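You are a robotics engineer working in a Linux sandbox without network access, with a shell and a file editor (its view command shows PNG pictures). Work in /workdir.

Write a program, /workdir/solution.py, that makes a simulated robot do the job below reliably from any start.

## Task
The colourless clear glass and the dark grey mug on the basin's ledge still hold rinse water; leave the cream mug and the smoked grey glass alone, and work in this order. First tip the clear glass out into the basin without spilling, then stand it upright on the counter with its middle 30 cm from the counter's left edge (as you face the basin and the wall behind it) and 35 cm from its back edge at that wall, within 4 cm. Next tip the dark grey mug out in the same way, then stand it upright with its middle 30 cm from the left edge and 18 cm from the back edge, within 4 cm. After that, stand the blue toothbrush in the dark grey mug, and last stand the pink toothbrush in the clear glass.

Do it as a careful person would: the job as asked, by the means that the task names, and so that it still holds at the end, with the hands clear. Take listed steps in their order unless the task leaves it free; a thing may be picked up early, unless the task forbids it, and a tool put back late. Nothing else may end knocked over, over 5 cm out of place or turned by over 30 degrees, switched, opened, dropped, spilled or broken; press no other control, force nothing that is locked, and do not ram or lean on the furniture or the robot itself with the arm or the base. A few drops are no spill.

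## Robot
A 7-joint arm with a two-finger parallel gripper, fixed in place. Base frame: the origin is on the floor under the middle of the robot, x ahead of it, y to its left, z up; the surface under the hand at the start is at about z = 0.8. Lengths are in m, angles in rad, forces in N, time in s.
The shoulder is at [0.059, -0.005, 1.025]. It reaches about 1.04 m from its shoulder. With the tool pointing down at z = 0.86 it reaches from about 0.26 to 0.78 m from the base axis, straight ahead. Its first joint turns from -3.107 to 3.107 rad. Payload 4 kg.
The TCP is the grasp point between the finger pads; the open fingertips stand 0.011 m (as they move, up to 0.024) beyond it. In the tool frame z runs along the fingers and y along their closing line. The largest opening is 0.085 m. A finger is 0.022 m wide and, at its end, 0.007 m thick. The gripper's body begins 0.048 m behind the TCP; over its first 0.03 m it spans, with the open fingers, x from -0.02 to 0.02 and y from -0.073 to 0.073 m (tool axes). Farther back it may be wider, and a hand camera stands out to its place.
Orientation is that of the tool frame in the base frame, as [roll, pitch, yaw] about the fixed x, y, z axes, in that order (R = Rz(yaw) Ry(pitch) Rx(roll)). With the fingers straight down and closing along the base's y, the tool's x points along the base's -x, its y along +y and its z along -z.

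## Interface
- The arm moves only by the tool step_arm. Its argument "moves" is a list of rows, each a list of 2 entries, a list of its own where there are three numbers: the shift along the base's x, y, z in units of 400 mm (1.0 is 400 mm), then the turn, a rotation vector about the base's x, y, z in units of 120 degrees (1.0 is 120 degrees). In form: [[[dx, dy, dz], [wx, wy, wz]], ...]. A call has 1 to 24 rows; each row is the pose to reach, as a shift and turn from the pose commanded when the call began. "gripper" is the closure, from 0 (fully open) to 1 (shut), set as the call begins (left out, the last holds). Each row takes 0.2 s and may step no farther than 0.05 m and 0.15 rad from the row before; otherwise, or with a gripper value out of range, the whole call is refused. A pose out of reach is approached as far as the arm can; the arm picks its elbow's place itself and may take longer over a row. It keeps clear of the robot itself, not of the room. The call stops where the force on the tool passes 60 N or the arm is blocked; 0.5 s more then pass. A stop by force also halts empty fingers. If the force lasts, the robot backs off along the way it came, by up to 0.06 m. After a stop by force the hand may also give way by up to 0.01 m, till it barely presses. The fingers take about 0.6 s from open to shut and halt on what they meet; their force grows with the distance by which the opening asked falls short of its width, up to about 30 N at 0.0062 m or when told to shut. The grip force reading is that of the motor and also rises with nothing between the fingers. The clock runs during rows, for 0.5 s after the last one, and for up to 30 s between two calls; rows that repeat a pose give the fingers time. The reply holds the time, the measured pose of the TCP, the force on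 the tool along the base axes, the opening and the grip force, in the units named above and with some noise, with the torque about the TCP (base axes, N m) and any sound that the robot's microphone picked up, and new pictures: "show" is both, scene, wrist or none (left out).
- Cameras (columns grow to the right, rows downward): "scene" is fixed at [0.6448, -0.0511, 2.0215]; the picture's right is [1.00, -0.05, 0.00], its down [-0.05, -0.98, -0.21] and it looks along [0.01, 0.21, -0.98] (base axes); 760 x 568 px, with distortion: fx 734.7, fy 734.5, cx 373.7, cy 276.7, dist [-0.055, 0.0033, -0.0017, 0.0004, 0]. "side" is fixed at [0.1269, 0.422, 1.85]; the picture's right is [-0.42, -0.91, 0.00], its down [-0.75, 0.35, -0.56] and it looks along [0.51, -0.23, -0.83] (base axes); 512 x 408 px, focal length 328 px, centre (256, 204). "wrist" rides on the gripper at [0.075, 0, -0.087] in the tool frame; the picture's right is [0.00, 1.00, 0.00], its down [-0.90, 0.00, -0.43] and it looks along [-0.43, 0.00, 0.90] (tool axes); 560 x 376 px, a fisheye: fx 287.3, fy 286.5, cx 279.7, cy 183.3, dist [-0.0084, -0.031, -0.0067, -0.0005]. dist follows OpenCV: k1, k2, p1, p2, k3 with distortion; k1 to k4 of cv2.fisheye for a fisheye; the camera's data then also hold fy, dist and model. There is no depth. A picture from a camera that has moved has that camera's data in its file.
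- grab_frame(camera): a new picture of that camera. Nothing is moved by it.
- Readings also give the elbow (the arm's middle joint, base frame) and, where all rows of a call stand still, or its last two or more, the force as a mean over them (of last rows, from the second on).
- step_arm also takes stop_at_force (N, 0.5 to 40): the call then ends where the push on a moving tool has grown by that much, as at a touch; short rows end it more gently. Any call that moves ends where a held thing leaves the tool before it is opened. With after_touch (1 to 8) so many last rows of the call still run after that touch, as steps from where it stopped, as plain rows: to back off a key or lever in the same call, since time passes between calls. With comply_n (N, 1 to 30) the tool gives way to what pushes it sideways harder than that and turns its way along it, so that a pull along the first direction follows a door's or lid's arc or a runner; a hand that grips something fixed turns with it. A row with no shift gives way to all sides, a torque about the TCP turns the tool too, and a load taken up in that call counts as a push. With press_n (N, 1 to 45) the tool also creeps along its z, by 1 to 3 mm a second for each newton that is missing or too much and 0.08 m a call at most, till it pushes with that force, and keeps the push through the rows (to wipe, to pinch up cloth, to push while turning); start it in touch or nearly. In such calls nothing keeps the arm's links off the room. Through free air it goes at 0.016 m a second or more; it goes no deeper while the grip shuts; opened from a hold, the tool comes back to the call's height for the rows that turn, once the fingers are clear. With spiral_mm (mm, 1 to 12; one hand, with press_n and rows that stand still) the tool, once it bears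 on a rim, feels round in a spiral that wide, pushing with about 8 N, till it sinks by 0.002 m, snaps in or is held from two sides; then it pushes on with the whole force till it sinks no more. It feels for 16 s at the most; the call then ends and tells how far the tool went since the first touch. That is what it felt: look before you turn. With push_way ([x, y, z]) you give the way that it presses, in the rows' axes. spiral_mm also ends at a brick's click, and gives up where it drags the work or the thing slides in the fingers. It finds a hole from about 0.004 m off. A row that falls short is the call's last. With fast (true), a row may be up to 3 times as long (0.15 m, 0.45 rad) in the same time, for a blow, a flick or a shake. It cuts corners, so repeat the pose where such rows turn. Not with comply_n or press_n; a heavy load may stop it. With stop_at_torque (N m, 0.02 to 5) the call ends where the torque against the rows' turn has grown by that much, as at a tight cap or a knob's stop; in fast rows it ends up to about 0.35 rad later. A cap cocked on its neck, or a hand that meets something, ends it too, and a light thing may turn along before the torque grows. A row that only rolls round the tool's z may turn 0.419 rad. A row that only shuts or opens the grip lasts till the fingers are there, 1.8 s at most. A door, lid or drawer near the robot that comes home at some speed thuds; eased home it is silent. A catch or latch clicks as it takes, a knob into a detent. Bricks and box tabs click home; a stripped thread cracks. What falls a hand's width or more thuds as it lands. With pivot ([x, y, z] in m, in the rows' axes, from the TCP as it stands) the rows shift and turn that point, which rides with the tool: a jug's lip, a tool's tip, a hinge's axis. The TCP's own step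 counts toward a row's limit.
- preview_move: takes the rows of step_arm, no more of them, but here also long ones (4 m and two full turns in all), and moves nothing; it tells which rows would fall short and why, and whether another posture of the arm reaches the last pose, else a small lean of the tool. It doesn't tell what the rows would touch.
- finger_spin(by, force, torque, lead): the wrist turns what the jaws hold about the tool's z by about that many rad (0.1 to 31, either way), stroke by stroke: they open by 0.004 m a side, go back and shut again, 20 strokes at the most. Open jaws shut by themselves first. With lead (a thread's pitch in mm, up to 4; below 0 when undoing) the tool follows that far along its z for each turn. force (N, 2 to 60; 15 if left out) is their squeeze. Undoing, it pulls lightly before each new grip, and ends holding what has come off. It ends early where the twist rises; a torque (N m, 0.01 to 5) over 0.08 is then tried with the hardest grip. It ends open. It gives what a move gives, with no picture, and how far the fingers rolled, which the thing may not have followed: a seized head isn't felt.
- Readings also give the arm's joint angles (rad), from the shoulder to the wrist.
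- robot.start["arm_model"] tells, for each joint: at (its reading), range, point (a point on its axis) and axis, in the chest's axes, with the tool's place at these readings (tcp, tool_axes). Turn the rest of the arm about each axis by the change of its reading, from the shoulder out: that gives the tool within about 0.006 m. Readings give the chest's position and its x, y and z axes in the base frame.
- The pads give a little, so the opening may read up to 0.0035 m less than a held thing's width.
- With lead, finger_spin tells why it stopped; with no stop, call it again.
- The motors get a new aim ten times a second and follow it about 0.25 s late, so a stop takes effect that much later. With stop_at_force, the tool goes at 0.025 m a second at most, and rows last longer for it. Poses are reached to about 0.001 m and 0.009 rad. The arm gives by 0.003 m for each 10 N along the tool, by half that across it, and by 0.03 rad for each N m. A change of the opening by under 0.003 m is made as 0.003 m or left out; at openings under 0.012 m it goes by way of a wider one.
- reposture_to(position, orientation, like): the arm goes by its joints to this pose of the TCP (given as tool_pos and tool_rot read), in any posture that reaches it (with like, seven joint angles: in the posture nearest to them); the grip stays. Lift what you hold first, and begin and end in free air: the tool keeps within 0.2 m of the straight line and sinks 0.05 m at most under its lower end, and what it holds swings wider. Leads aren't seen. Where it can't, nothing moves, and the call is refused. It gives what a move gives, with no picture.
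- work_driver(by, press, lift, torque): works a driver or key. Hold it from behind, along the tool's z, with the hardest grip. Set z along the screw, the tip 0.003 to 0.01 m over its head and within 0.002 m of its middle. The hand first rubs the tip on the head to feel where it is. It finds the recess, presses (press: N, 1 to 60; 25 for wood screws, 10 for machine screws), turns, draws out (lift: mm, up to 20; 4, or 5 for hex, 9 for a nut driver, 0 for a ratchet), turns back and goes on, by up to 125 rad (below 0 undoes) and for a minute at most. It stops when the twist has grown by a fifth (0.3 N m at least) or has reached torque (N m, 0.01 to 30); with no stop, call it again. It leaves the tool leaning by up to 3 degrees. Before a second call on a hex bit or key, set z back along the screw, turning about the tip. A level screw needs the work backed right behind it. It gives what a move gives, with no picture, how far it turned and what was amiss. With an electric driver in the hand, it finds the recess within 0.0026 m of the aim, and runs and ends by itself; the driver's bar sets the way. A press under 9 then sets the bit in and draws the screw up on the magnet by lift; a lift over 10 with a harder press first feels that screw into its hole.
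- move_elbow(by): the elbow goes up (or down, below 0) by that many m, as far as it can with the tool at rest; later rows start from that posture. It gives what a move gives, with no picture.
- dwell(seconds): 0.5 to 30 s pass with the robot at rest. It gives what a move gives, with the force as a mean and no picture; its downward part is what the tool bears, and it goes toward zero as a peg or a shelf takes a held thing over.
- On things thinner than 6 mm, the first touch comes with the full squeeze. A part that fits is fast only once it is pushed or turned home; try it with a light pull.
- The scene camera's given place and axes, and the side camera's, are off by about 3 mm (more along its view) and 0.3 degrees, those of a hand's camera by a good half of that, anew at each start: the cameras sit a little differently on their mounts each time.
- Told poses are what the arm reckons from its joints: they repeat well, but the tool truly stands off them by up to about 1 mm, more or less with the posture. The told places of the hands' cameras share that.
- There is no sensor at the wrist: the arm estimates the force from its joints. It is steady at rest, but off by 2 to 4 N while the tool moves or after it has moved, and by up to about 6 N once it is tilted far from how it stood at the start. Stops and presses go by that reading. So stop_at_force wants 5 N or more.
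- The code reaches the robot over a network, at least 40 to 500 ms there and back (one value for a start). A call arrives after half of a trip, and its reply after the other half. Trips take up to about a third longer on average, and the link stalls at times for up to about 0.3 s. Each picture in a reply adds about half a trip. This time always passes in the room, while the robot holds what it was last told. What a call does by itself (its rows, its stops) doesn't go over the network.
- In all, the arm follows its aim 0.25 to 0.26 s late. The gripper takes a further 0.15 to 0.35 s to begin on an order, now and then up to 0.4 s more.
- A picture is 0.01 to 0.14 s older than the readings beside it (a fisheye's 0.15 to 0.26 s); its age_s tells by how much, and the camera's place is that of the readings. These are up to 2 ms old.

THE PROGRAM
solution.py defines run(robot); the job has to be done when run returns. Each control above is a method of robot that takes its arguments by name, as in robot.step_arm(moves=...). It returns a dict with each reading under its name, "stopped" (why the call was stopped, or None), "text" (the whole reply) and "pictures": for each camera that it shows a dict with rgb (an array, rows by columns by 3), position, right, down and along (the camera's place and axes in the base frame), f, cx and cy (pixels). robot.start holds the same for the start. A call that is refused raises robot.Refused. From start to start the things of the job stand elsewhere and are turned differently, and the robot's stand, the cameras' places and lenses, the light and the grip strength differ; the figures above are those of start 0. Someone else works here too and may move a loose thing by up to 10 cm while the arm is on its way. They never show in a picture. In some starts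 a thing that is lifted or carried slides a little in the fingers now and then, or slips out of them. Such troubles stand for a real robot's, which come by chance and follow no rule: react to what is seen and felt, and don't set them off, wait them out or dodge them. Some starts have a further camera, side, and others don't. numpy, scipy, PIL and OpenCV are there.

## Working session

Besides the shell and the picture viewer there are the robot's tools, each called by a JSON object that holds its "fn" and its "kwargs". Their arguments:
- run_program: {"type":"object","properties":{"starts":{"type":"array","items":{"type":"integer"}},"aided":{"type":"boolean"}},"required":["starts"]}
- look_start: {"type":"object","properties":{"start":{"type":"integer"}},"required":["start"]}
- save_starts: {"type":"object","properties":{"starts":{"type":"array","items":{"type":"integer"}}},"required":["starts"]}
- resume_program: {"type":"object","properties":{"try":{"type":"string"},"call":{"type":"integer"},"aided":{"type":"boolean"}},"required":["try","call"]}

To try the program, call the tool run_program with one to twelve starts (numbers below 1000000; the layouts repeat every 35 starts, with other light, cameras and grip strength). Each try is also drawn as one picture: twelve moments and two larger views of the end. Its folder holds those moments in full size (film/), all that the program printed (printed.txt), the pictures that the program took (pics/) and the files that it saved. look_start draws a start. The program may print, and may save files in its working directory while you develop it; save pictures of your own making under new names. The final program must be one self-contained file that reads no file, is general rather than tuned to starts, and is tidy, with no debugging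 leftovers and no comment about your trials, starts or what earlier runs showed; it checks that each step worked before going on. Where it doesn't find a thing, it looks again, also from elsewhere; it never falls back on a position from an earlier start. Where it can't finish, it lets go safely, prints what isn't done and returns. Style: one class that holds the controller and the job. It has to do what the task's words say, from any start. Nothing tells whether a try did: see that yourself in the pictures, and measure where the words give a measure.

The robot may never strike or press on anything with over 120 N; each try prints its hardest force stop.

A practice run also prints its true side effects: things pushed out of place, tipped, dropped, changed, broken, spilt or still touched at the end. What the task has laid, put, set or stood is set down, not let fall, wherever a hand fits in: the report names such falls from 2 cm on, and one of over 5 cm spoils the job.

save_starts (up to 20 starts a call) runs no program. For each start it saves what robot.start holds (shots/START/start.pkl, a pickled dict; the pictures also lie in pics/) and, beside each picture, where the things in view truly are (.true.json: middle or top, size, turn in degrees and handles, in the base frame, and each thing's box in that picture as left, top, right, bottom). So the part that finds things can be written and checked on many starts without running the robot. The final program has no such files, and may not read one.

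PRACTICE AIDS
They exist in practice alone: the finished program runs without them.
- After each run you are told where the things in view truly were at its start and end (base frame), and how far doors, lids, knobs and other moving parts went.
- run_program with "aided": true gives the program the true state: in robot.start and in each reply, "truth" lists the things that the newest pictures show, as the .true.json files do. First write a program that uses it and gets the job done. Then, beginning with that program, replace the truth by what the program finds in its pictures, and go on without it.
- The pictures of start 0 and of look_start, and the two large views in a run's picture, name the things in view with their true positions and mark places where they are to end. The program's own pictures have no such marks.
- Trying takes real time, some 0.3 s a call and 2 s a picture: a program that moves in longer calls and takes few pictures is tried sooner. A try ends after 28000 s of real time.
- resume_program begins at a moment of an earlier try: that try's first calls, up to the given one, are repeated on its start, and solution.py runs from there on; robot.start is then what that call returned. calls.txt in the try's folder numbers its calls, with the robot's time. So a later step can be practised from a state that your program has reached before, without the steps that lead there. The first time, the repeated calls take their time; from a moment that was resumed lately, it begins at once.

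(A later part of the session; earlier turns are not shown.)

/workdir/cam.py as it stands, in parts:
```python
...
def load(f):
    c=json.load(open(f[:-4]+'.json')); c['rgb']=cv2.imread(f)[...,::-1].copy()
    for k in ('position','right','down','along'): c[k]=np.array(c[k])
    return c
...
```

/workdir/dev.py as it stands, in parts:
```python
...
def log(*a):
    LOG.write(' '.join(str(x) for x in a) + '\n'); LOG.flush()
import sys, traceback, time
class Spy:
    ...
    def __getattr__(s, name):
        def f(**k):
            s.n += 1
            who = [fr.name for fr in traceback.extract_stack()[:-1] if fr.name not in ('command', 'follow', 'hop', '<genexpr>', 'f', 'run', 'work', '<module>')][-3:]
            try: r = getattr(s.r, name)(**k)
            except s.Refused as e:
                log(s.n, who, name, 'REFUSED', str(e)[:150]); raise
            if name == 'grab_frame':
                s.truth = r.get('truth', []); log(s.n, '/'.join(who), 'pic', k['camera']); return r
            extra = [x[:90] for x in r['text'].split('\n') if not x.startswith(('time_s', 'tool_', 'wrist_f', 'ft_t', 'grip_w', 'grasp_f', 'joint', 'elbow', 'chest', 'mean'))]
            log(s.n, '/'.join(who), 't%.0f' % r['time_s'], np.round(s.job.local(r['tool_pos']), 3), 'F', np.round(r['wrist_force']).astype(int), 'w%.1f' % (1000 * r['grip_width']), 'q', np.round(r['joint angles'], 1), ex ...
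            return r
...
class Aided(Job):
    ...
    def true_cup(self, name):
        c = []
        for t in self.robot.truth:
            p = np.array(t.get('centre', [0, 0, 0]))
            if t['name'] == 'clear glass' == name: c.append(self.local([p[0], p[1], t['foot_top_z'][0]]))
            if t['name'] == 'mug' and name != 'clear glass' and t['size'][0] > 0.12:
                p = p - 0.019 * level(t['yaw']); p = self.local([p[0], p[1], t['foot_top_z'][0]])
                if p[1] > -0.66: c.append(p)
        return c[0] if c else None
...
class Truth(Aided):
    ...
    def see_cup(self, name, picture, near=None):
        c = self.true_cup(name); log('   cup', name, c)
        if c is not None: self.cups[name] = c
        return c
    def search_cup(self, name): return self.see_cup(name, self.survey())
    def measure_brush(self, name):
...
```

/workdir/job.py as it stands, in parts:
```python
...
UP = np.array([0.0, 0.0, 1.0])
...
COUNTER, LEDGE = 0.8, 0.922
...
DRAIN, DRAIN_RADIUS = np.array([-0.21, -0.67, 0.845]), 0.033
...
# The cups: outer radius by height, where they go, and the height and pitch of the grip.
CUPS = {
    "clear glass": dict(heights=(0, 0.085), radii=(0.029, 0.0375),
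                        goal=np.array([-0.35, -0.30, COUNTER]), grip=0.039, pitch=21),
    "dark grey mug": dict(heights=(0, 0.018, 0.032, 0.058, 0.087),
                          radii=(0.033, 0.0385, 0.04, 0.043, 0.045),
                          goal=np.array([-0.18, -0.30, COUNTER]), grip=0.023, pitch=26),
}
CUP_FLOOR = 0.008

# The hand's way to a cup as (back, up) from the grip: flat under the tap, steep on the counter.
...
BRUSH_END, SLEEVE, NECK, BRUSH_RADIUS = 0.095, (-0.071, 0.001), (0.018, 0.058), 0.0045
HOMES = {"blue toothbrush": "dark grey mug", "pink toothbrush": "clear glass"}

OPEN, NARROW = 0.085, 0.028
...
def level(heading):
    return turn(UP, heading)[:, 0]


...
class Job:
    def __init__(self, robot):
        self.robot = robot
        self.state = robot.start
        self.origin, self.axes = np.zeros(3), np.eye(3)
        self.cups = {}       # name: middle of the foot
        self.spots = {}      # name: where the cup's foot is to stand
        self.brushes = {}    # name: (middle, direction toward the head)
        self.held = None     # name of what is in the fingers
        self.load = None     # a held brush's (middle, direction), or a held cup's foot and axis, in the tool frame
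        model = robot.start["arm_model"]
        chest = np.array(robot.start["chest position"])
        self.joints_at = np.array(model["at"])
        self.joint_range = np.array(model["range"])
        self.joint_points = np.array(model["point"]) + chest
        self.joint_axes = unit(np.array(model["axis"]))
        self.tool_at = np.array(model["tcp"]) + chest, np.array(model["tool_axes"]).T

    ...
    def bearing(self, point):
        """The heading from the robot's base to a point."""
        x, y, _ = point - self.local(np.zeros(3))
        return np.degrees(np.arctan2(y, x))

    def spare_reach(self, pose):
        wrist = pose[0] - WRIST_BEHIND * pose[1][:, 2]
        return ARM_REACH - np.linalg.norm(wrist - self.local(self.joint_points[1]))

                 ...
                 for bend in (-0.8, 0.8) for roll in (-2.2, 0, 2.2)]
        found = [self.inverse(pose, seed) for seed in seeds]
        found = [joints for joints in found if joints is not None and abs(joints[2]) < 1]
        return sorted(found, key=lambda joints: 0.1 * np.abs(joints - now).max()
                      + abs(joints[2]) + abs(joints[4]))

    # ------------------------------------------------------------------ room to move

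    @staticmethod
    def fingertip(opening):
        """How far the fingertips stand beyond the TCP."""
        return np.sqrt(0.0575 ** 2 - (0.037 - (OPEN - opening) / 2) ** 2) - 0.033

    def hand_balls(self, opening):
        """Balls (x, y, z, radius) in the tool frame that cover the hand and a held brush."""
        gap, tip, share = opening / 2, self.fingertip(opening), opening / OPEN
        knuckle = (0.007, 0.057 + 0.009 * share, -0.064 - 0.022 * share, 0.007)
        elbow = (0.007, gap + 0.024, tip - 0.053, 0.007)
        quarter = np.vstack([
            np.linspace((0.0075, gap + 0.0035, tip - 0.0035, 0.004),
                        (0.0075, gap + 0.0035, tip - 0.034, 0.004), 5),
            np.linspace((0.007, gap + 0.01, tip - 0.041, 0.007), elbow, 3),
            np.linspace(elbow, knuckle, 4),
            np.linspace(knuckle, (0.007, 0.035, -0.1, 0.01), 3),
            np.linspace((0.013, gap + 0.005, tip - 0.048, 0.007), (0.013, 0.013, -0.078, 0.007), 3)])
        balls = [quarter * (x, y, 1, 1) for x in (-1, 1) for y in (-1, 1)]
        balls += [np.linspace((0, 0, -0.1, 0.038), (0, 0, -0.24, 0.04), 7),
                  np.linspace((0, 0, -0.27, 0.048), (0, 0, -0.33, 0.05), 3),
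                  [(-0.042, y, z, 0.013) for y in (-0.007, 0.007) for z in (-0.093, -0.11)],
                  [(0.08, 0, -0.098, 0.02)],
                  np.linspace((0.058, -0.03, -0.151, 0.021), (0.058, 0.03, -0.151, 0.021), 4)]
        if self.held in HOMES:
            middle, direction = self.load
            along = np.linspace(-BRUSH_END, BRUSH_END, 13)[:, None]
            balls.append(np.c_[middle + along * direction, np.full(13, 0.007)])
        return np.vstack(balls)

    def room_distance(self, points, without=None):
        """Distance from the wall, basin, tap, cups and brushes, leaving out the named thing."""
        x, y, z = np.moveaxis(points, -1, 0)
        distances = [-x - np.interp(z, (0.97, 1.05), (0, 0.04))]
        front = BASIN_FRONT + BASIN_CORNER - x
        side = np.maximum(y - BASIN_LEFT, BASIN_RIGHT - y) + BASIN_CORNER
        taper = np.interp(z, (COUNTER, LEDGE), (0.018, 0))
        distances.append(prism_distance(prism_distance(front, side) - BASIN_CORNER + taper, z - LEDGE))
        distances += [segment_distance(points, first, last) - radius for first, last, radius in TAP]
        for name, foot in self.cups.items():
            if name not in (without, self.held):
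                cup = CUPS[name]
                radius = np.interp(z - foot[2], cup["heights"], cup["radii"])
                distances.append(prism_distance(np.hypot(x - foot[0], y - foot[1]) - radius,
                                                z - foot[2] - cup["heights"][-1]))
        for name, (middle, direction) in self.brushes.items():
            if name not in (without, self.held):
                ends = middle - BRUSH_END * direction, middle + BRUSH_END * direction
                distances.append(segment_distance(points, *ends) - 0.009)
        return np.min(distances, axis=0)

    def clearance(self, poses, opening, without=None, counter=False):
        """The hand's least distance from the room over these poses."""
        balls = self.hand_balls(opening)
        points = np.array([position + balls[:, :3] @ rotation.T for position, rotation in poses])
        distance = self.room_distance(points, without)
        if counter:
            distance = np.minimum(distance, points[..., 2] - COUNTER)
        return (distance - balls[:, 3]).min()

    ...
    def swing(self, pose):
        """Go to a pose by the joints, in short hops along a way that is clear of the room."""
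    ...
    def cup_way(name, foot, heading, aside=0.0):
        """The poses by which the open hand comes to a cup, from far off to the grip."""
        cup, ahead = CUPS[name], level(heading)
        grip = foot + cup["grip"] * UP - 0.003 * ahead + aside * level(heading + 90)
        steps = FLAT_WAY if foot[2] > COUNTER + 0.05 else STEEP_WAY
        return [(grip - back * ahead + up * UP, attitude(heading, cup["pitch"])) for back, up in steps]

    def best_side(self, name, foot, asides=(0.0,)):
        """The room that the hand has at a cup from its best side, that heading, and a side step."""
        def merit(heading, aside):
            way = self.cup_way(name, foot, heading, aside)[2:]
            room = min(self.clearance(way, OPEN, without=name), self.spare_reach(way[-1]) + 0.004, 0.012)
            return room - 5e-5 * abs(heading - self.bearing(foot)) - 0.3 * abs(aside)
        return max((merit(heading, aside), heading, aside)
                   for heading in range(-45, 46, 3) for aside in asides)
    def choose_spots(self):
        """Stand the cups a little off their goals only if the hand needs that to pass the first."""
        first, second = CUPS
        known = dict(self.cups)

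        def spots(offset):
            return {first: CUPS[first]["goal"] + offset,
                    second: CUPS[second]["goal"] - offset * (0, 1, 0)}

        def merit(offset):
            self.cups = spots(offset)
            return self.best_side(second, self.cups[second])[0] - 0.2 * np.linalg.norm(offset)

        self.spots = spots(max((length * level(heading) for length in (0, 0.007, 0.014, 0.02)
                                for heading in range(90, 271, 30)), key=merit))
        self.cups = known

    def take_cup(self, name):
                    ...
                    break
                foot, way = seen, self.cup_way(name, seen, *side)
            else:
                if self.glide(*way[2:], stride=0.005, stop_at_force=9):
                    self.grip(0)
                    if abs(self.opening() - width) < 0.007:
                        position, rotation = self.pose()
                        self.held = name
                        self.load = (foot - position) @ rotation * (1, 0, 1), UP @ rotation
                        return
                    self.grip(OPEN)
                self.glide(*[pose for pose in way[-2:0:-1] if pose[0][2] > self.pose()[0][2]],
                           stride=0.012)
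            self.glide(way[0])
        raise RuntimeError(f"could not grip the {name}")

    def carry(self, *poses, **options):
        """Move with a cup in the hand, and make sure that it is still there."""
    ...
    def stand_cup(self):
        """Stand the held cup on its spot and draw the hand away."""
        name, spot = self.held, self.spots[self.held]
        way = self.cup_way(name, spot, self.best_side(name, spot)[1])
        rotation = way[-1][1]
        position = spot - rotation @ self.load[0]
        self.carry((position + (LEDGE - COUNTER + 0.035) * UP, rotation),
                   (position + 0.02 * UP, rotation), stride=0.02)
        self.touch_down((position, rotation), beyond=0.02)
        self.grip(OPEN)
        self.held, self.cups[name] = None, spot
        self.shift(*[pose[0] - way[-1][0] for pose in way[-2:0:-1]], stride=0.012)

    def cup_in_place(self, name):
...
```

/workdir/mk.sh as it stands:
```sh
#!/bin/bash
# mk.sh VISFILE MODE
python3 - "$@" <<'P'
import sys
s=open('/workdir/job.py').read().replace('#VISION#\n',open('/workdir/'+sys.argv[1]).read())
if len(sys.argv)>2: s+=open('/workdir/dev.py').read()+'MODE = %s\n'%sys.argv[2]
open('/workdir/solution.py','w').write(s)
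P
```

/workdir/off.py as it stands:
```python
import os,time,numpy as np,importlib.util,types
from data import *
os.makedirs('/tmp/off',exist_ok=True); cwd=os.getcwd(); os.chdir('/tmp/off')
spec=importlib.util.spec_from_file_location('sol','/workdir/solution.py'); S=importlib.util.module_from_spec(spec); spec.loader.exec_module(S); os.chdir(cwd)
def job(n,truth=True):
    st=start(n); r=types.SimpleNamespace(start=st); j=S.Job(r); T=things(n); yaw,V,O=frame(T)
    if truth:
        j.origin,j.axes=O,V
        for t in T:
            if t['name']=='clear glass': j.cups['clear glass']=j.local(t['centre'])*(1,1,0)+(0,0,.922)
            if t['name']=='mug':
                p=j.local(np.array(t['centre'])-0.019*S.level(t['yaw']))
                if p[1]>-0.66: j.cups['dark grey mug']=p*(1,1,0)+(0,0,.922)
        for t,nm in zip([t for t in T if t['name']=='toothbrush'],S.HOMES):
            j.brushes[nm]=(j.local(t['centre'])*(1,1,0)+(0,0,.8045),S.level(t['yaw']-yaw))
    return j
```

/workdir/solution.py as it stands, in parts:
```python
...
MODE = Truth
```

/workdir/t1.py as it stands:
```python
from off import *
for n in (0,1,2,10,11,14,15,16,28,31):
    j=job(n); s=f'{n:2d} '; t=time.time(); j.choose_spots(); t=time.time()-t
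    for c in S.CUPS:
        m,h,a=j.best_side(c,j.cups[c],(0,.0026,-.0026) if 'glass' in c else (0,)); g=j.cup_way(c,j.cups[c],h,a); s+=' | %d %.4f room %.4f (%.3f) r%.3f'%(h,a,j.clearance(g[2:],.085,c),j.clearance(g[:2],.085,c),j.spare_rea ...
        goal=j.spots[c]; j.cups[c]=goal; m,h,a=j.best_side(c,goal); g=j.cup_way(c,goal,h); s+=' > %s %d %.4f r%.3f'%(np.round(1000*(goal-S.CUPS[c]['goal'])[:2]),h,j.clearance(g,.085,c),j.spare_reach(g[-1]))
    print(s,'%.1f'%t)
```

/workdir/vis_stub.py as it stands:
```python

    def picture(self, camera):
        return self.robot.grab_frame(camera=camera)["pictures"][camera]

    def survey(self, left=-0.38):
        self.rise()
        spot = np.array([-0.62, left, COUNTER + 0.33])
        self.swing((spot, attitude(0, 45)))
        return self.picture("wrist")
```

View /workdir/v/a.png

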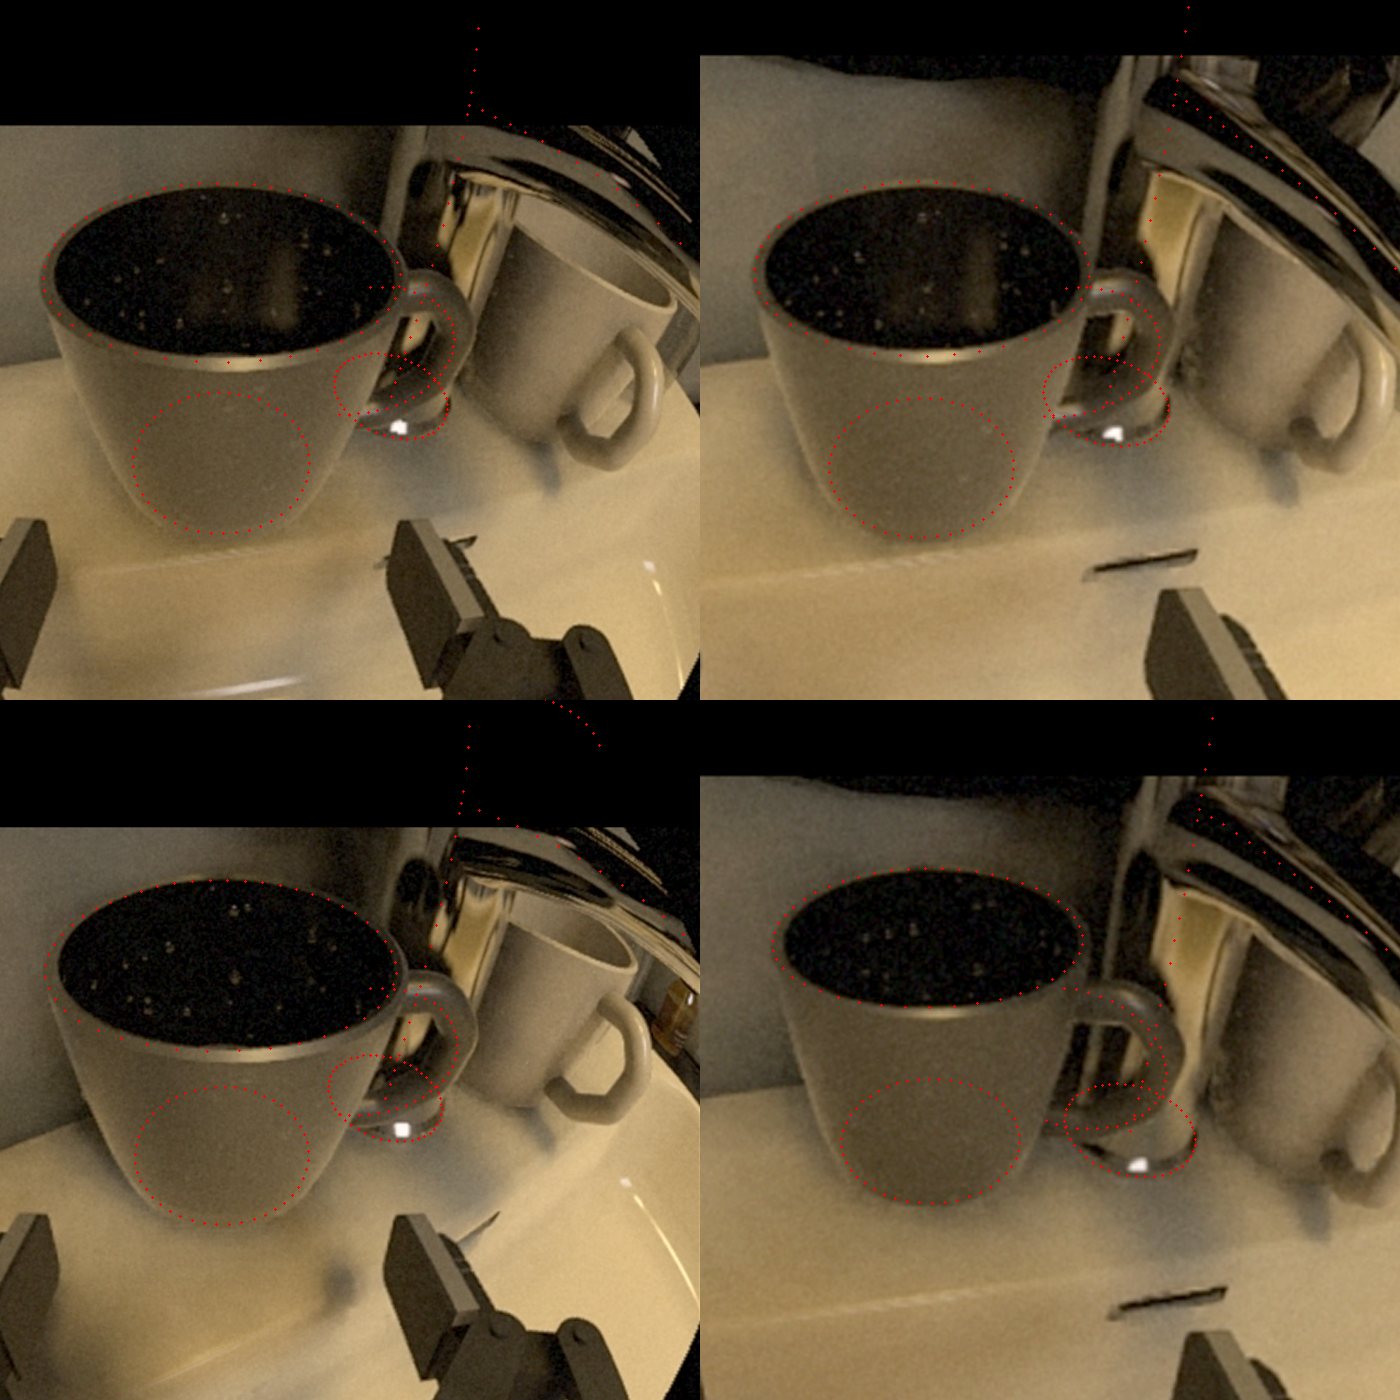

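```bash
cd /workdir
python3 - <<'E'
s=open('job.py').read()
s=s.replace('''CUPS = {
    "clear glass": dict''','''GLASS, MUG = "clear glass", "dark grey mug"
CUPS = {
    GLASS: dict''').replace('''    "dark grey mug": dict(heights=(0, 0.018, 0.032, 0.058, 0.087),
                          radii=(0.033, 0.0385, 0.04, 0.043, 0.045),
                          goal''','''    MUG: dict(heights=(0, 0.018, 0.032, 0.058, 0.087), radii=(0.033, 0.0385, 0.04, 0.043, 0.045),
              goal''').replace('''                        goal=np.array([-0.35''','''                goal=np.array([-0.35''')
s=s.replace('''{"blue toothbrush": "dark grey mug", "pink toothbrush": "clear glass"}''','''{"blue toothbrush": MUG, "pink toothbrush": GLASS}''')
s=s.replace('''CUP_FLOOR = 0.008
''','''CUP_FLOOR, HANDLE_RADIUS = 0.008, 0.0055
''')
s=s.replace('''        self.spots = {} ''','''        self.handle = 0.0    # heading of the mug's handle
        self.spots = {} ''')
s=s.replace('''            balls.append(np.c_[middle + along * direction, np.full(13, 0.007)])
''','''            balls.append(np.c_[middle + along * direction, np.full(13, 0.007)])
        elif self.held in CUPS:
            foot, axis = self.load
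            balls.append([np.r_[foot + height * axis, 0.05] for height in (0.025, 0.065)])
''')
s=s.replace('''    def room_distance(self''','''    @staticmethod
    def handle_line(foot, heading, count=12):
        """Points along the middle of the mug's handle."""
        angle = np.linspace(-1.7, 1.7, count)[:, None]
        return (foot + (0.047 + 0.03 * np.cos(angle)) * level(heading)
                + (0.047 + 0.027 * np.sin(angle)) * UP)

    def room_distance(self''')
s=s.replace('''        for name, (middle, direction) in self.brushes.items():
            if name not in (without, self.held):
                ends''','''        if MUG in self.cups and self.held != MUG:
            distances += [np.linalg.norm(points - point, axis=-1) - HANDLE_RADIUS
                          for point in self.handle_line(self.cups[MUG], self.handle)]
        for name, (middle, direction) in self.brushes.items():
            if name not in (without, self.held):
                ends''')
s=s.replace('''        def merit(heading, aside):
            way = self.cup_way(name, foot, heading, aside)[2:]
            room = min(self.clearance(way, OPEN, without=name), self.spare_reach(way[-1]) + 0.004, 0.012)
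            return room - 5e-5 * abs(heading - self.bearing(foot)) - 0.3 * abs(aside)
''','''        natural = self.bearing(foot)
        if name == MUG and foot[2] > COUNTER + 0.05:  # a handle is hard to see against the tap
            natural = np.copysign(45, DRAIN[1] - foot[1])

        def merit(heading, aside):
            way = self.cup_way(name, foot, heading, aside)[2:]
            room = min(self.clearance(way, OPEN, without=name), self.spare_reach(way[-1]) + 0.008, 0.012)
            return room - 5e-5 * abs(heading - natural) - 0.3 * abs(aside)
''')
s=s.replace('''        first, second = CUPS
        known = dict(self.cups)

        def spots(offset):
            return {first: CUPS[first]["goal"] + offset,
                    second: CUPS[second]["goal"] - offset * (0, 1, 0)}

        def merit(offset):
            self.cups = spots(offset)
            return self.best_side(second, self.cups[second])[0] - 0.2 * np.linalg.norm(offset)
''','''        known = self.cups

        def spots(offset):
            return {GLASS: CUPS[GLASS]["goal"] + offset, MUG: CUPS[MUG]["goal"] - offset * (0, 1, 0)}

        def merit(offset):
            self.cups = {GLASS: spots(offset)[GLASS]}
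            return self.best_side(MUG, spots(offset)[MUG])[0] - 0.2 * np.linalg.norm(offset)
''').replace('to pass the first.','to pass the glass.')
s=s.replace('''                        self.load = (foot - position) @ rotation * (1, 0, 1), UP @ rotation
''','''                        self.load = (foot - position) @ rotation * (1, 0, 1), UP @ rotation
                        self.handle -= side[0] * (name == MUG)
''')
s=s.replace('''        way = self.cup_way(name, spot, self.best_side(name, spot)[1])
        rotation = way[-1][1]
        position = spot - rotation @ self.load[0]
        self.carry((position + (LEDGE - COUNTER + 0.035) * UP, rotation),
                   (position + 0.02 * UP, rotation), stride=0.02)
''','''        heading = self.best_side(name, spot)[1]
        way = self.cup_way(name, spot, heading)
        rotation = way[-1][1]
        position = spot - rotation @ self.load[0]
        above = position + (LEDGE - COUNTER + 0.05) * UP, rotation
        self.swing(above)
        self.carry(above, (position + 0.02 * UP, rotation), stride=0.02)
''').replace('''        self.held, self.cups[name] = None, spot
''','''        self.held, self.cups[name] = None, spot
        self.handle += heading * (name == MUG)
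''')
s=s.replace('''        def merit(heading, aside):
            way = self.cup_way(name, foot, heading, aside)[2:]
            room = min(self.clearance(way, OPEN, without=name)''','''        def merit(heading, aside):
            way = self.cup_way(name, foot, heading, aside)[2:]
            room = min(self.clearance(way, OPEN, without=name, loaded=False)''')
s=s.replace("def hand_balls(self, opening):","def hand_balls(self, opening, loaded=True):").replace("cover the hand and a held brush","cover the hand and what it holds")
s=s.replace("        if self.held in HOMES:\n            middle, direction = self.load\n            along","        if loaded and self.held in HOMES:\n            middle, direction = self.load\n            along").replace("        elif self.held in CUPS:\n            foot, axis","        elif loaded and self.held in CUPS:\n            foot, axis")
s=s.replace("without=None, counter=False):","without=None, counter=False, loaded=True):").replace("        balls = self.hand_balls(opening)\n        points","        balls = self.hand_balls(opening, loaded)\n        points")
open('job.py','w').write(s)
s=open('dev.py').read()
s=s.replace("if p[1] > -0.66: c.append(p)","if p[1] > -0.66: c.append(p); self.true_handle = (t['yaw'] - self.yaw + 180) % 360 - 180")
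s=s.replace("        if c is not None: self.cups[name] = c\n","        if c is not None: self.cups[name] = c\n        if c is not None and name == MUG: self.handle = self.true_handle\n")
s=s.replace("'q', np.round(r['joint angles'], 1),","'q', np.round(r['joint angles'], 1), 'ez%.2f' % r['elbow'][2],")
s=s.replace("'run', 'work', '<module>')","'run', 'work', '<module>', '_run_code', '_run_module_as_main', 'settle_brush')")
s=s.replace("s.truth = r.get('truth', []); log(s.n, '/'.join(who), 'pic', k['camera']); return r","""s.truth = r.get('truth', []); log(s.n, '/'.join(who), 'pic', k['camera'])
                pickle.dump(dict(n=s.n, who=who, camera=k['camera'], pos=r['pictures'][k['camera']]['position'], truth=s.truth, state={a: s.job.state[a] for a in ('tool_pos', 'tool_rot', 'grip_width', 'joint angles')}, held=s.job.held, load=s.job.load, origin=s.job.origin, axes=s.job.axes, cups=dict(s.job.cups), brushes=dict(s.job.brushes)), META); META.flush()
                return r""").replace("import sys, traceback, time","import sys, traceback, time, pickle\nMETA = open('meta.pkl', 'wb')")
open('dev.py','w').write(s)
s=open('off.py').read()
s=s.replace("j.cups['dark grey mug']=p*(1,1,0)+(0,0,.922)","j.cups['dark grey mug']=p*(1,1,0)+(0,0,.922); j.handle=t['yaw']-yaw")
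open('off.py','w').write(s)
E
./mk.sh vis_stub.py Truth; python3 t1.py
```

```text
 0  | 9 0.0000 room 0.0201 (0.075) r0.133 > [-20.   0.] 27 0.0187 r0.349 | -45 0.0000 room 0.0090 (0.064) r0.008 > [0. 0.] -27 0.0124 r0.037 0.4
 1  | -45 0.0000 room 0.0103 (0.074) r0.003 > [-7.  0.] 18 0.0129 r0.366 | -45 0.0000 room 0.0090 (0.064) r0.029 > [0. 0.] -42 0.0121 r0.008 0.5
 2  | -36 0.0000 room 0.0044 (0.080) r-0.003 > [-20.   0.] 30 0.0136 r0.325 | -42 0.0000 room 0.0090 (0.064) r0.006 > [0. 0.] -27 0.0124 r0.005 0.5
10  | -15 0.0000 room 0.0201 (0.075) r0.052 > [0. 0.] -6 0.0575 r0.362 | -30 0.0000 room 0.0090 (0.064) r0.003 > [0. 0.] -45 0.0118 r0.095 0.4
11  | -36 0.0000 room 0.0044 (0.080) r-0.004 > [-20.   0.] 30 0.0136 r0.325 | -42 0.0000 room 0.0090 (0.064) r0.005 > [0. 0.] -27 0.0124 r0.004 0.4
14  | 9 0.0000 room 0.0131 (0.062) r0.109 > [-20.   0.] 15 0.0126 r0.308 | -42 0.0000 room 0.0090 (0.064) r0.012 > [0. 0.] -27 0.0124 r0.012 0.4
15  | -9 0.0000 room 0.0201 (0.075) r0.079 > [0. 0.] 3 0.0280 r0.371 | -42 0.0000 room 0.0090 (0.064) r0.006 > [0. 0.] -45 0.0118 r0.075 0.4
16  | 6 0.0000 room 0.0127 (0.056) r0.046 > [-17. -10.] 24 0.0139 r0.307 | -33 0.0000 room 0.0071 (0.064) r0.009 > [ 0. 10.] -24 0.0012 r0.006 0.4
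28  | 12 0.0000 room 0.0121 (0.050) r0.110 > [-20.   0.] 18 0.0121 r0.316 | -45 0.0000 room 0.0090 (0.064) r0.010 > [0. 0.] -27 0.0124 r0.012 0.4
31  | -9 0.0000 room 0.0201 (0.075) r0.076 > [0. 0.] 3 0.0384 r0.371 | -42 0.0000 room 0.0090 (0.064) r0.006 > [0. 0.] -45 0.0118 r0.075 0.4
```

{"fn": "run_program", "kwargs": {"starts": [16,17,25,8,28,10,12,6], "aided": true}}

```text
start 16: the program ran to its end; ended at 288 s after 112 calls; force stops 0; side effects: none; picture: runs/008_start16/film.png
truly, at the start (base frame, m): clear glass middle [0.207, -0.956, 0.965], turned 82.0 degrees; basin middle [0.0, -0.781, 0.861], turned 180.0 degrees; left counter top top [0.41, -0.73, 0.8], turned 180.0 degrees; mug middle [0.055, -0.926, 0.966], turned 175.0 degrees; toothbrush middle [0.174, -0.49, 0.808], turned 149.0 degrees; toothbrush middle [0.445, -0.404, 0.808], turned 116.0 degrees
truly, at the end (base frame, m): clear glass middle [0.36, -0.633, 0.843], turned 100.0 degrees; basin middle [0.0, -0.781, 0.861], turned 180.0 degrees; left counter top top [0.41, -0.73, 0.8], turned 180.0 degrees; mug middle [0.362, -0.823, 0.844], turned -174.0 degrees; toothbrush middle [0.388, -0.846, 0.882], turned -69.0 degrees; toothbrush middle [0.374, -0.656, 0.889], turned -62.0 degrees
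truly, parts that move: tap lever turns from 0 (shut) to 24 (open) degrees: -0 at the start, -0 to -0 on the way, -0 at the end; tap heat collar turns from -45 (shut) to 45 (open) degrees: -33 at the start, -33 to -33 on the way, -33 at the end; pop-up plug slides from 0 (shut) to 11 (open) mm: -0 at the start, -0 to -0 on the way, -0 at the end

start 17: the program ran to its end; ended at 338 s after 131 calls; force stops 0; side effects: none; picture: runs/008_start17/film.png
truly, at the start (base frame, m): clear glass middle [0.942, 0.091, 0.965], turned 178.0 degrees; basin middle [0.781, -0.1, 0.861], turned -90.0 degrees; left counter top top [0.73, 0.31, 0.8], turned -90.0 degrees; mug middle [0.947, -0.037, 0.966], turned -40.0 degrees; toothbrush middle [0.617, 0.167, 0.808], turned 173.0 degrees; toothbrush middle [0.403, 0.349, 0.808], turned 4.0 degrees
truly, at the end (base frame, m): clear glass middle [0.646, 0.264, 0.843], turned -159.0 degrees; basin middle [0.781, -0.1, 0.861], turned -90.0 degrees; left counter top top [0.73, 0.31, 0.8], turned -90.0 degrees; mug middle [0.836, 0.265, 0.844], turned -37.0 degrees; toothbrush middle [0.849, 0.28, 0.882], turned 20.0 degrees; toothbrush middle [0.671, 0.274, 0.889], turned 23.0 degrees
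truly, parts that move: tap lever turns from 0 (shut) to 24 (open) degrees: -0 at the start, -0 to -0 on the way, -0 at the end; tap heat collar turns from -45 (shut) to 45 (open) degrees: -33 at the start, -33 to -33 on the way, -33 at the end; pop-up plug slides from 0 (shut) to 11 (open) mm: -0 at the start, -0 to -0 on the way, -0 at the end

start 25: the program ran to its end; ended at 272 s after 137 calls; force stops 0; side effects: none; picture: runs/008_start25/film.png
truly, at the start (base frame, m): clear glass middle [0.937, 0.063, 0.965], turned -90.0 degrees; basin middle [0.781, -0.1, 0.861], turned -90.0 degrees; left counter top top [0.73, 0.31, 0.8], turned -90.0 degrees; mug middle [0.947, -0.037, 0.966], turned -40.0 degrees; toothbrush middle [0.538, 0.099, 0.808], turned -108.0 degrees; toothbrush middle [0.414, 0.241, 0.808], turned -91.0 degrees
truly, at the end (base frame, m): clear glass middle [0.648, 0.266, 0.843], turned -30.0 degrees; basin middle [0.781, -0.1, 0.861], turned -90.0 degrees; left counter top top [0.73, 0.31, 0.8], turned -90.0 degrees; mug middle [0.833, 0.266, 0.844], turned -38.0 degrees; toothbrush middle [0.845, 0.284, 0.882], turned 17.0 degrees; toothbrush middle [0.673, 0.275, 0.889], turned 22.0 degrees
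truly, parts that move: tap lever turns from 0 (shut) to 24 (open) degrees: -0 at the start, -0 to -0 on the way, -0 at the end; tap heat collar turns from -45 (shut) to 45 (open) degrees: -33 at the start, -33 to -33 on the way, -33 at the end; pop-up plug slides from 0 (shut) to 11 (open) mm: -0 at the start, -0 to -0 on the way, -0 at the end

start 8: the program ran to its end; ended at 286 s after 115 calls; force stops 0; side effects: none; picture: runs/008_start8/film.png
truly, at the start (base frame, m): clear glass middle [0.938, 0.115, 0.965], turned 95.0 degrees; basin middle [0.781, -0.1, 0.861], turned -90.0 degrees; left counter top top [0.73, 0.31, 0.8], turned -90.0 degrees; mug middle [0.947, -0.037, 0.966], turned -40.0 degrees; toothbrush middle [0.473, 0.101, 0.808], turned -103.0 degrees; toothbrush middle [0.379, 0.199, 0.808], turned -103.0 degrees
truly, at the end (base frame, m): clear glass middle [0.647, 0.264, 0.843], turned 110.0 degrees; basin middle [0.781, -0.1, 0.861], turned -90.0 degrees; left counter top top [0.73, 0.31, 0.8], turned -90.0 degrees; mug middle [0.835, 0.265, 0.844], turned -34.0 degrees; toothbrush middle [0.847, 0.281, 0.882], turned 19.0 degrees; toothbrush middle [0.672, 0.275, 0.889], turned 23.0 degrees
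truly, parts that move: tap lever turns from 0 (shut) to 24 (open) degrees: -0 at the start, -0 to -0 on the way, -0 at the end; tap heat collar turns from -45 (shut) to 45 (open) degrees: -33 at the start, -33 to -33 on the way, -33 at the end; pop-up plug slides from 0 (shut) to 11 (open) mm: -0 at the start, -0 to -0 on the way, -0 at the end

start 28: the program ran to its end; ended at 242 s after 116 calls; force stops 0; side effects: none; picture: runs/008_start28/film.png
truly, at the start (base frame, m): clear glass middle [0.942, 0.214, 0.965], turned 101.0 degrees; basin middle [0.781, 0.0, 0.861], turned -90.0 degrees; left counter top top [0.73, 0.41, 0.8], turned -90.0 degrees; mug middle [0.935, 0.067, 0.966], turned -33.0 degrees; toothbrush middle [0.443, 0.317, 0.808], turned -3.0 degrees; toothbrush middle [0.42, 0.38, 0.808], turned 0.0 degrees
truly, at the end (base frame, m): clear glass middle [0.634, 0.37, 0.843], turned 99.0 degrees; basin middle [0.781, 0.0, 0.861], turned -90.0 degrees; left counter top top [0.73, 0.41, 0.8], turned -90.0 degrees; mug middle [0.839, 0.363, 0.844], turned -18.0 degrees; toothbrush middle [0.845, 0.382, 0.882], turned 27.0 degrees; toothbrush middle [0.657, 0.383, 0.889], turned 30.0 degrees
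truly, parts that move: pop-up plug slides from 0 (shut) to 11 (open) mm: -0 at the start, -0 to -0 on the way, -0 at the end; tap lever turns from 0 (shut) to 24 (open) degrees: -0 at the start, -0 to -0 on the way, -0 at the end; tap heat collar turns from -45 (shut) to 45 (open) degrees: -33 at the start, -33 to -33 on the way, -33 at the end

start 10: the program ran to its end; ended at 96 s after 50 calls; force stops 0; side effects: dark mug is still touched; picture: runs/008_start10/film.png
truly, at the start (base frame, m): clear glass middle [0.989, -0.247, 0.965], turned 116.0 degrees; basin middle [0.831, -0.45, 0.861], turned -90.0 degrees; left counter top top [0.78, -0.04, 0.8], turned -90.0 degrees; mug middle [0.997, -0.387, 0.966], turned -40.0 degrees; toothbrush middle [0.481, -0.187, 0.808], turned -166.0 degrees; toothbrush middle [0.424, 0.001, 0.808], turned 43.0 degrees
truly, at the end (base frame, m): clear glass middle [0.7, -0.081, 0.843], turned 125.0 degrees; basin middle [0.831, -0.45, 0.861], turned -90.0 degrees; left counter top top [0.78, -0.04, 0.8], turned -90.0 degrees; mug middle [0.972, -0.368, 0.972], turned -40.0 degrees; toothbrush middle [0.481, -0.187, 0.808], turned -166.0 degrees; toothbrush middle [0.424, 0.001, 0.808], turned 43.0 degrees; tap lever middle [0.965, -0.433, 1.103], turned to -0.0 degrees (shut 0.0, open 24.0); tap heat collar middle [1.0, -0.455, 1.082], turned to -33.0 degrees (shut -45.0, open 45.0); mug middle [0.979, -0.524, 0.966], turned 164.0 degrees; pop-up plug middle [0.84, -0.45, 0.839], slid to -0.0 (shut 0.0, open 0.011); smoked glass middle [1.004, -0.625, 0.966], turned -90.0 degrees
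truly, parts that move: tap lever turns from 0 (shut) to 24 (open) degrees: -0 at the start, -0 to -0 on the way, -0 at the end; pop-up plug slides from 0 (shut) to 11 (open) mm: -0 at the start, -0 to -0 on the way, -0 at the end; tap heat collar turns from -45 (shut) to 45 (open) degrees: -33 at the start, -33 to -33 on the way, -33 at the end
^^^^^^^^^^^^^^^^^^^^^^^^^^^^^^^^^^^^^
               (position + (-0.025, 0, 0.018) + 0.02 * away, rotation), stride=0.006)
               ^^^^^^^^^^^^^^^^^^^^^^^^^^^^^^^^^^^^^^^^^^^^^^^^^^^^^^^^^^^^^^^^^^^^^^
  File "solution.py", line 406, in carry
    raise RuntimeError(f"the arm was stopped while it carried the {self.held}")
RuntimeError: the arm was stopped while it carried the dark grey mug

start 12: the program ran to its end; ended at 259 s after 115 calls; force stops 0; side effects: none; picture: runs/008_start12/film.png
truly, at the start (base frame, m): clear glass middle [0.937, 0.113, 0.965], turned -90.0 degrees; basin middle [0.781, -0.05, 0.861], turned -90.0 degrees; left counter top top [0.73, 0.36, 0.8], turned -90.0 degrees; mug middle [0.947, 0.013, 0.966], turned -40.0 degrees; toothbrush middle [0.482, 0.195, 0.808], turned -37.0 degrees; toothbrush middle [0.361, 0.31, 0.808], turned 101.0 degrees
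truly, at the end (base frame, m): clear glass middle [0.644, 0.308, 0.843], turned -29.0 degrees; basin middle [0.781, -0.05, 0.861], turned -90.0 degrees; left counter top top [0.73, 0.36, 0.8], turned -90.0 degrees; mug middle [0.837, 0.323, 0.844], turned -28.0 degrees; toothbrush middle [0.846, 0.342, 0.882], turned 23.0 degrees; toothbrush middle [0.669, 0.318, 0.889], turned 24.0 degrees
truly, parts that move: tap lever turns from 0 (shut) to 24 (open) degrees: -0 at the start, -0 to -0 on the way, -0 at the end; tap heat collar turns from -45 (shut) to 45 (open) degrees: -33 at the start, -33 to -33 on the way, -33 at the end; pop-up plug slides from 0 (shut) to 11 (open) mm: -0 at the start, -0 to -0 on the way, -0 at the end

start 6: the program ran to its end; ended at 291 s after 146 calls; force stops 0; side effects: none; picture: runs/008_start6/film.png
truly, at the start (base frame, m): clear glass middle [0.937, 0.063, 0.965], turned -90.0 degrees; basin middle [0.781, -0.1, 0.861], turned -90.0 degrees; left counter top top [0.73, 0.31, 0.8], turned -90.0 degrees; mug middle [0.947, -0.037, 0.966], turned -40.0 degrees; toothbrush middle [0.559, 0.173, 0.808], turned 1.0 degrees; toothbrush middle [0.398, 0.325, 0.808], turned -3.0 degrees
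truly, at the end (base frame, m): clear glass middle [0.648, 0.265, 0.843], turned -26.0 degrees; basin middle [0.781, -0.1, 0.861], turned -90.0 degrees; left counter top top [0.73, 0.31, 0.8], turned -90.0 degrees; mug middle [0.836, 0.265, 0.844], turned -34.0 degrees; toothbrush middle [0.848, 0.281, 0.882], turned 19.0 degrees; toothbrush middle [0.673, 0.276, 0.889], turned 21.0 degrees
truly, parts that move: tap lever turns from 0 (shut) to 24 (open) degrees: -0 at the start, -0 to -0 on the way, -0 at the end; tap heat collar turns from -45 (shut) to 45 (open) degrees: -33 at the start, -33 to -33 on the way, -33 at the end; pop-up plug slides from 0 (shut) to 11 (open) mm: -0 at the start, -0 to -0 on the way, -0 at the end; top left vanity drawer slides from 0 (shut) to 465 (open) mm: 0 at the start, 0 to 0 on the way, 0 at the end; second left vanity drawer slides from 0 (shut) to 465 (open) mm: 0 at the start, 0 to 0 on the way, 0 at the end; third left vanity drawer slides from 0 (shut) to 465 (open) mm: 0 at the start, 0 to 0 on the way, 0 at the end
```

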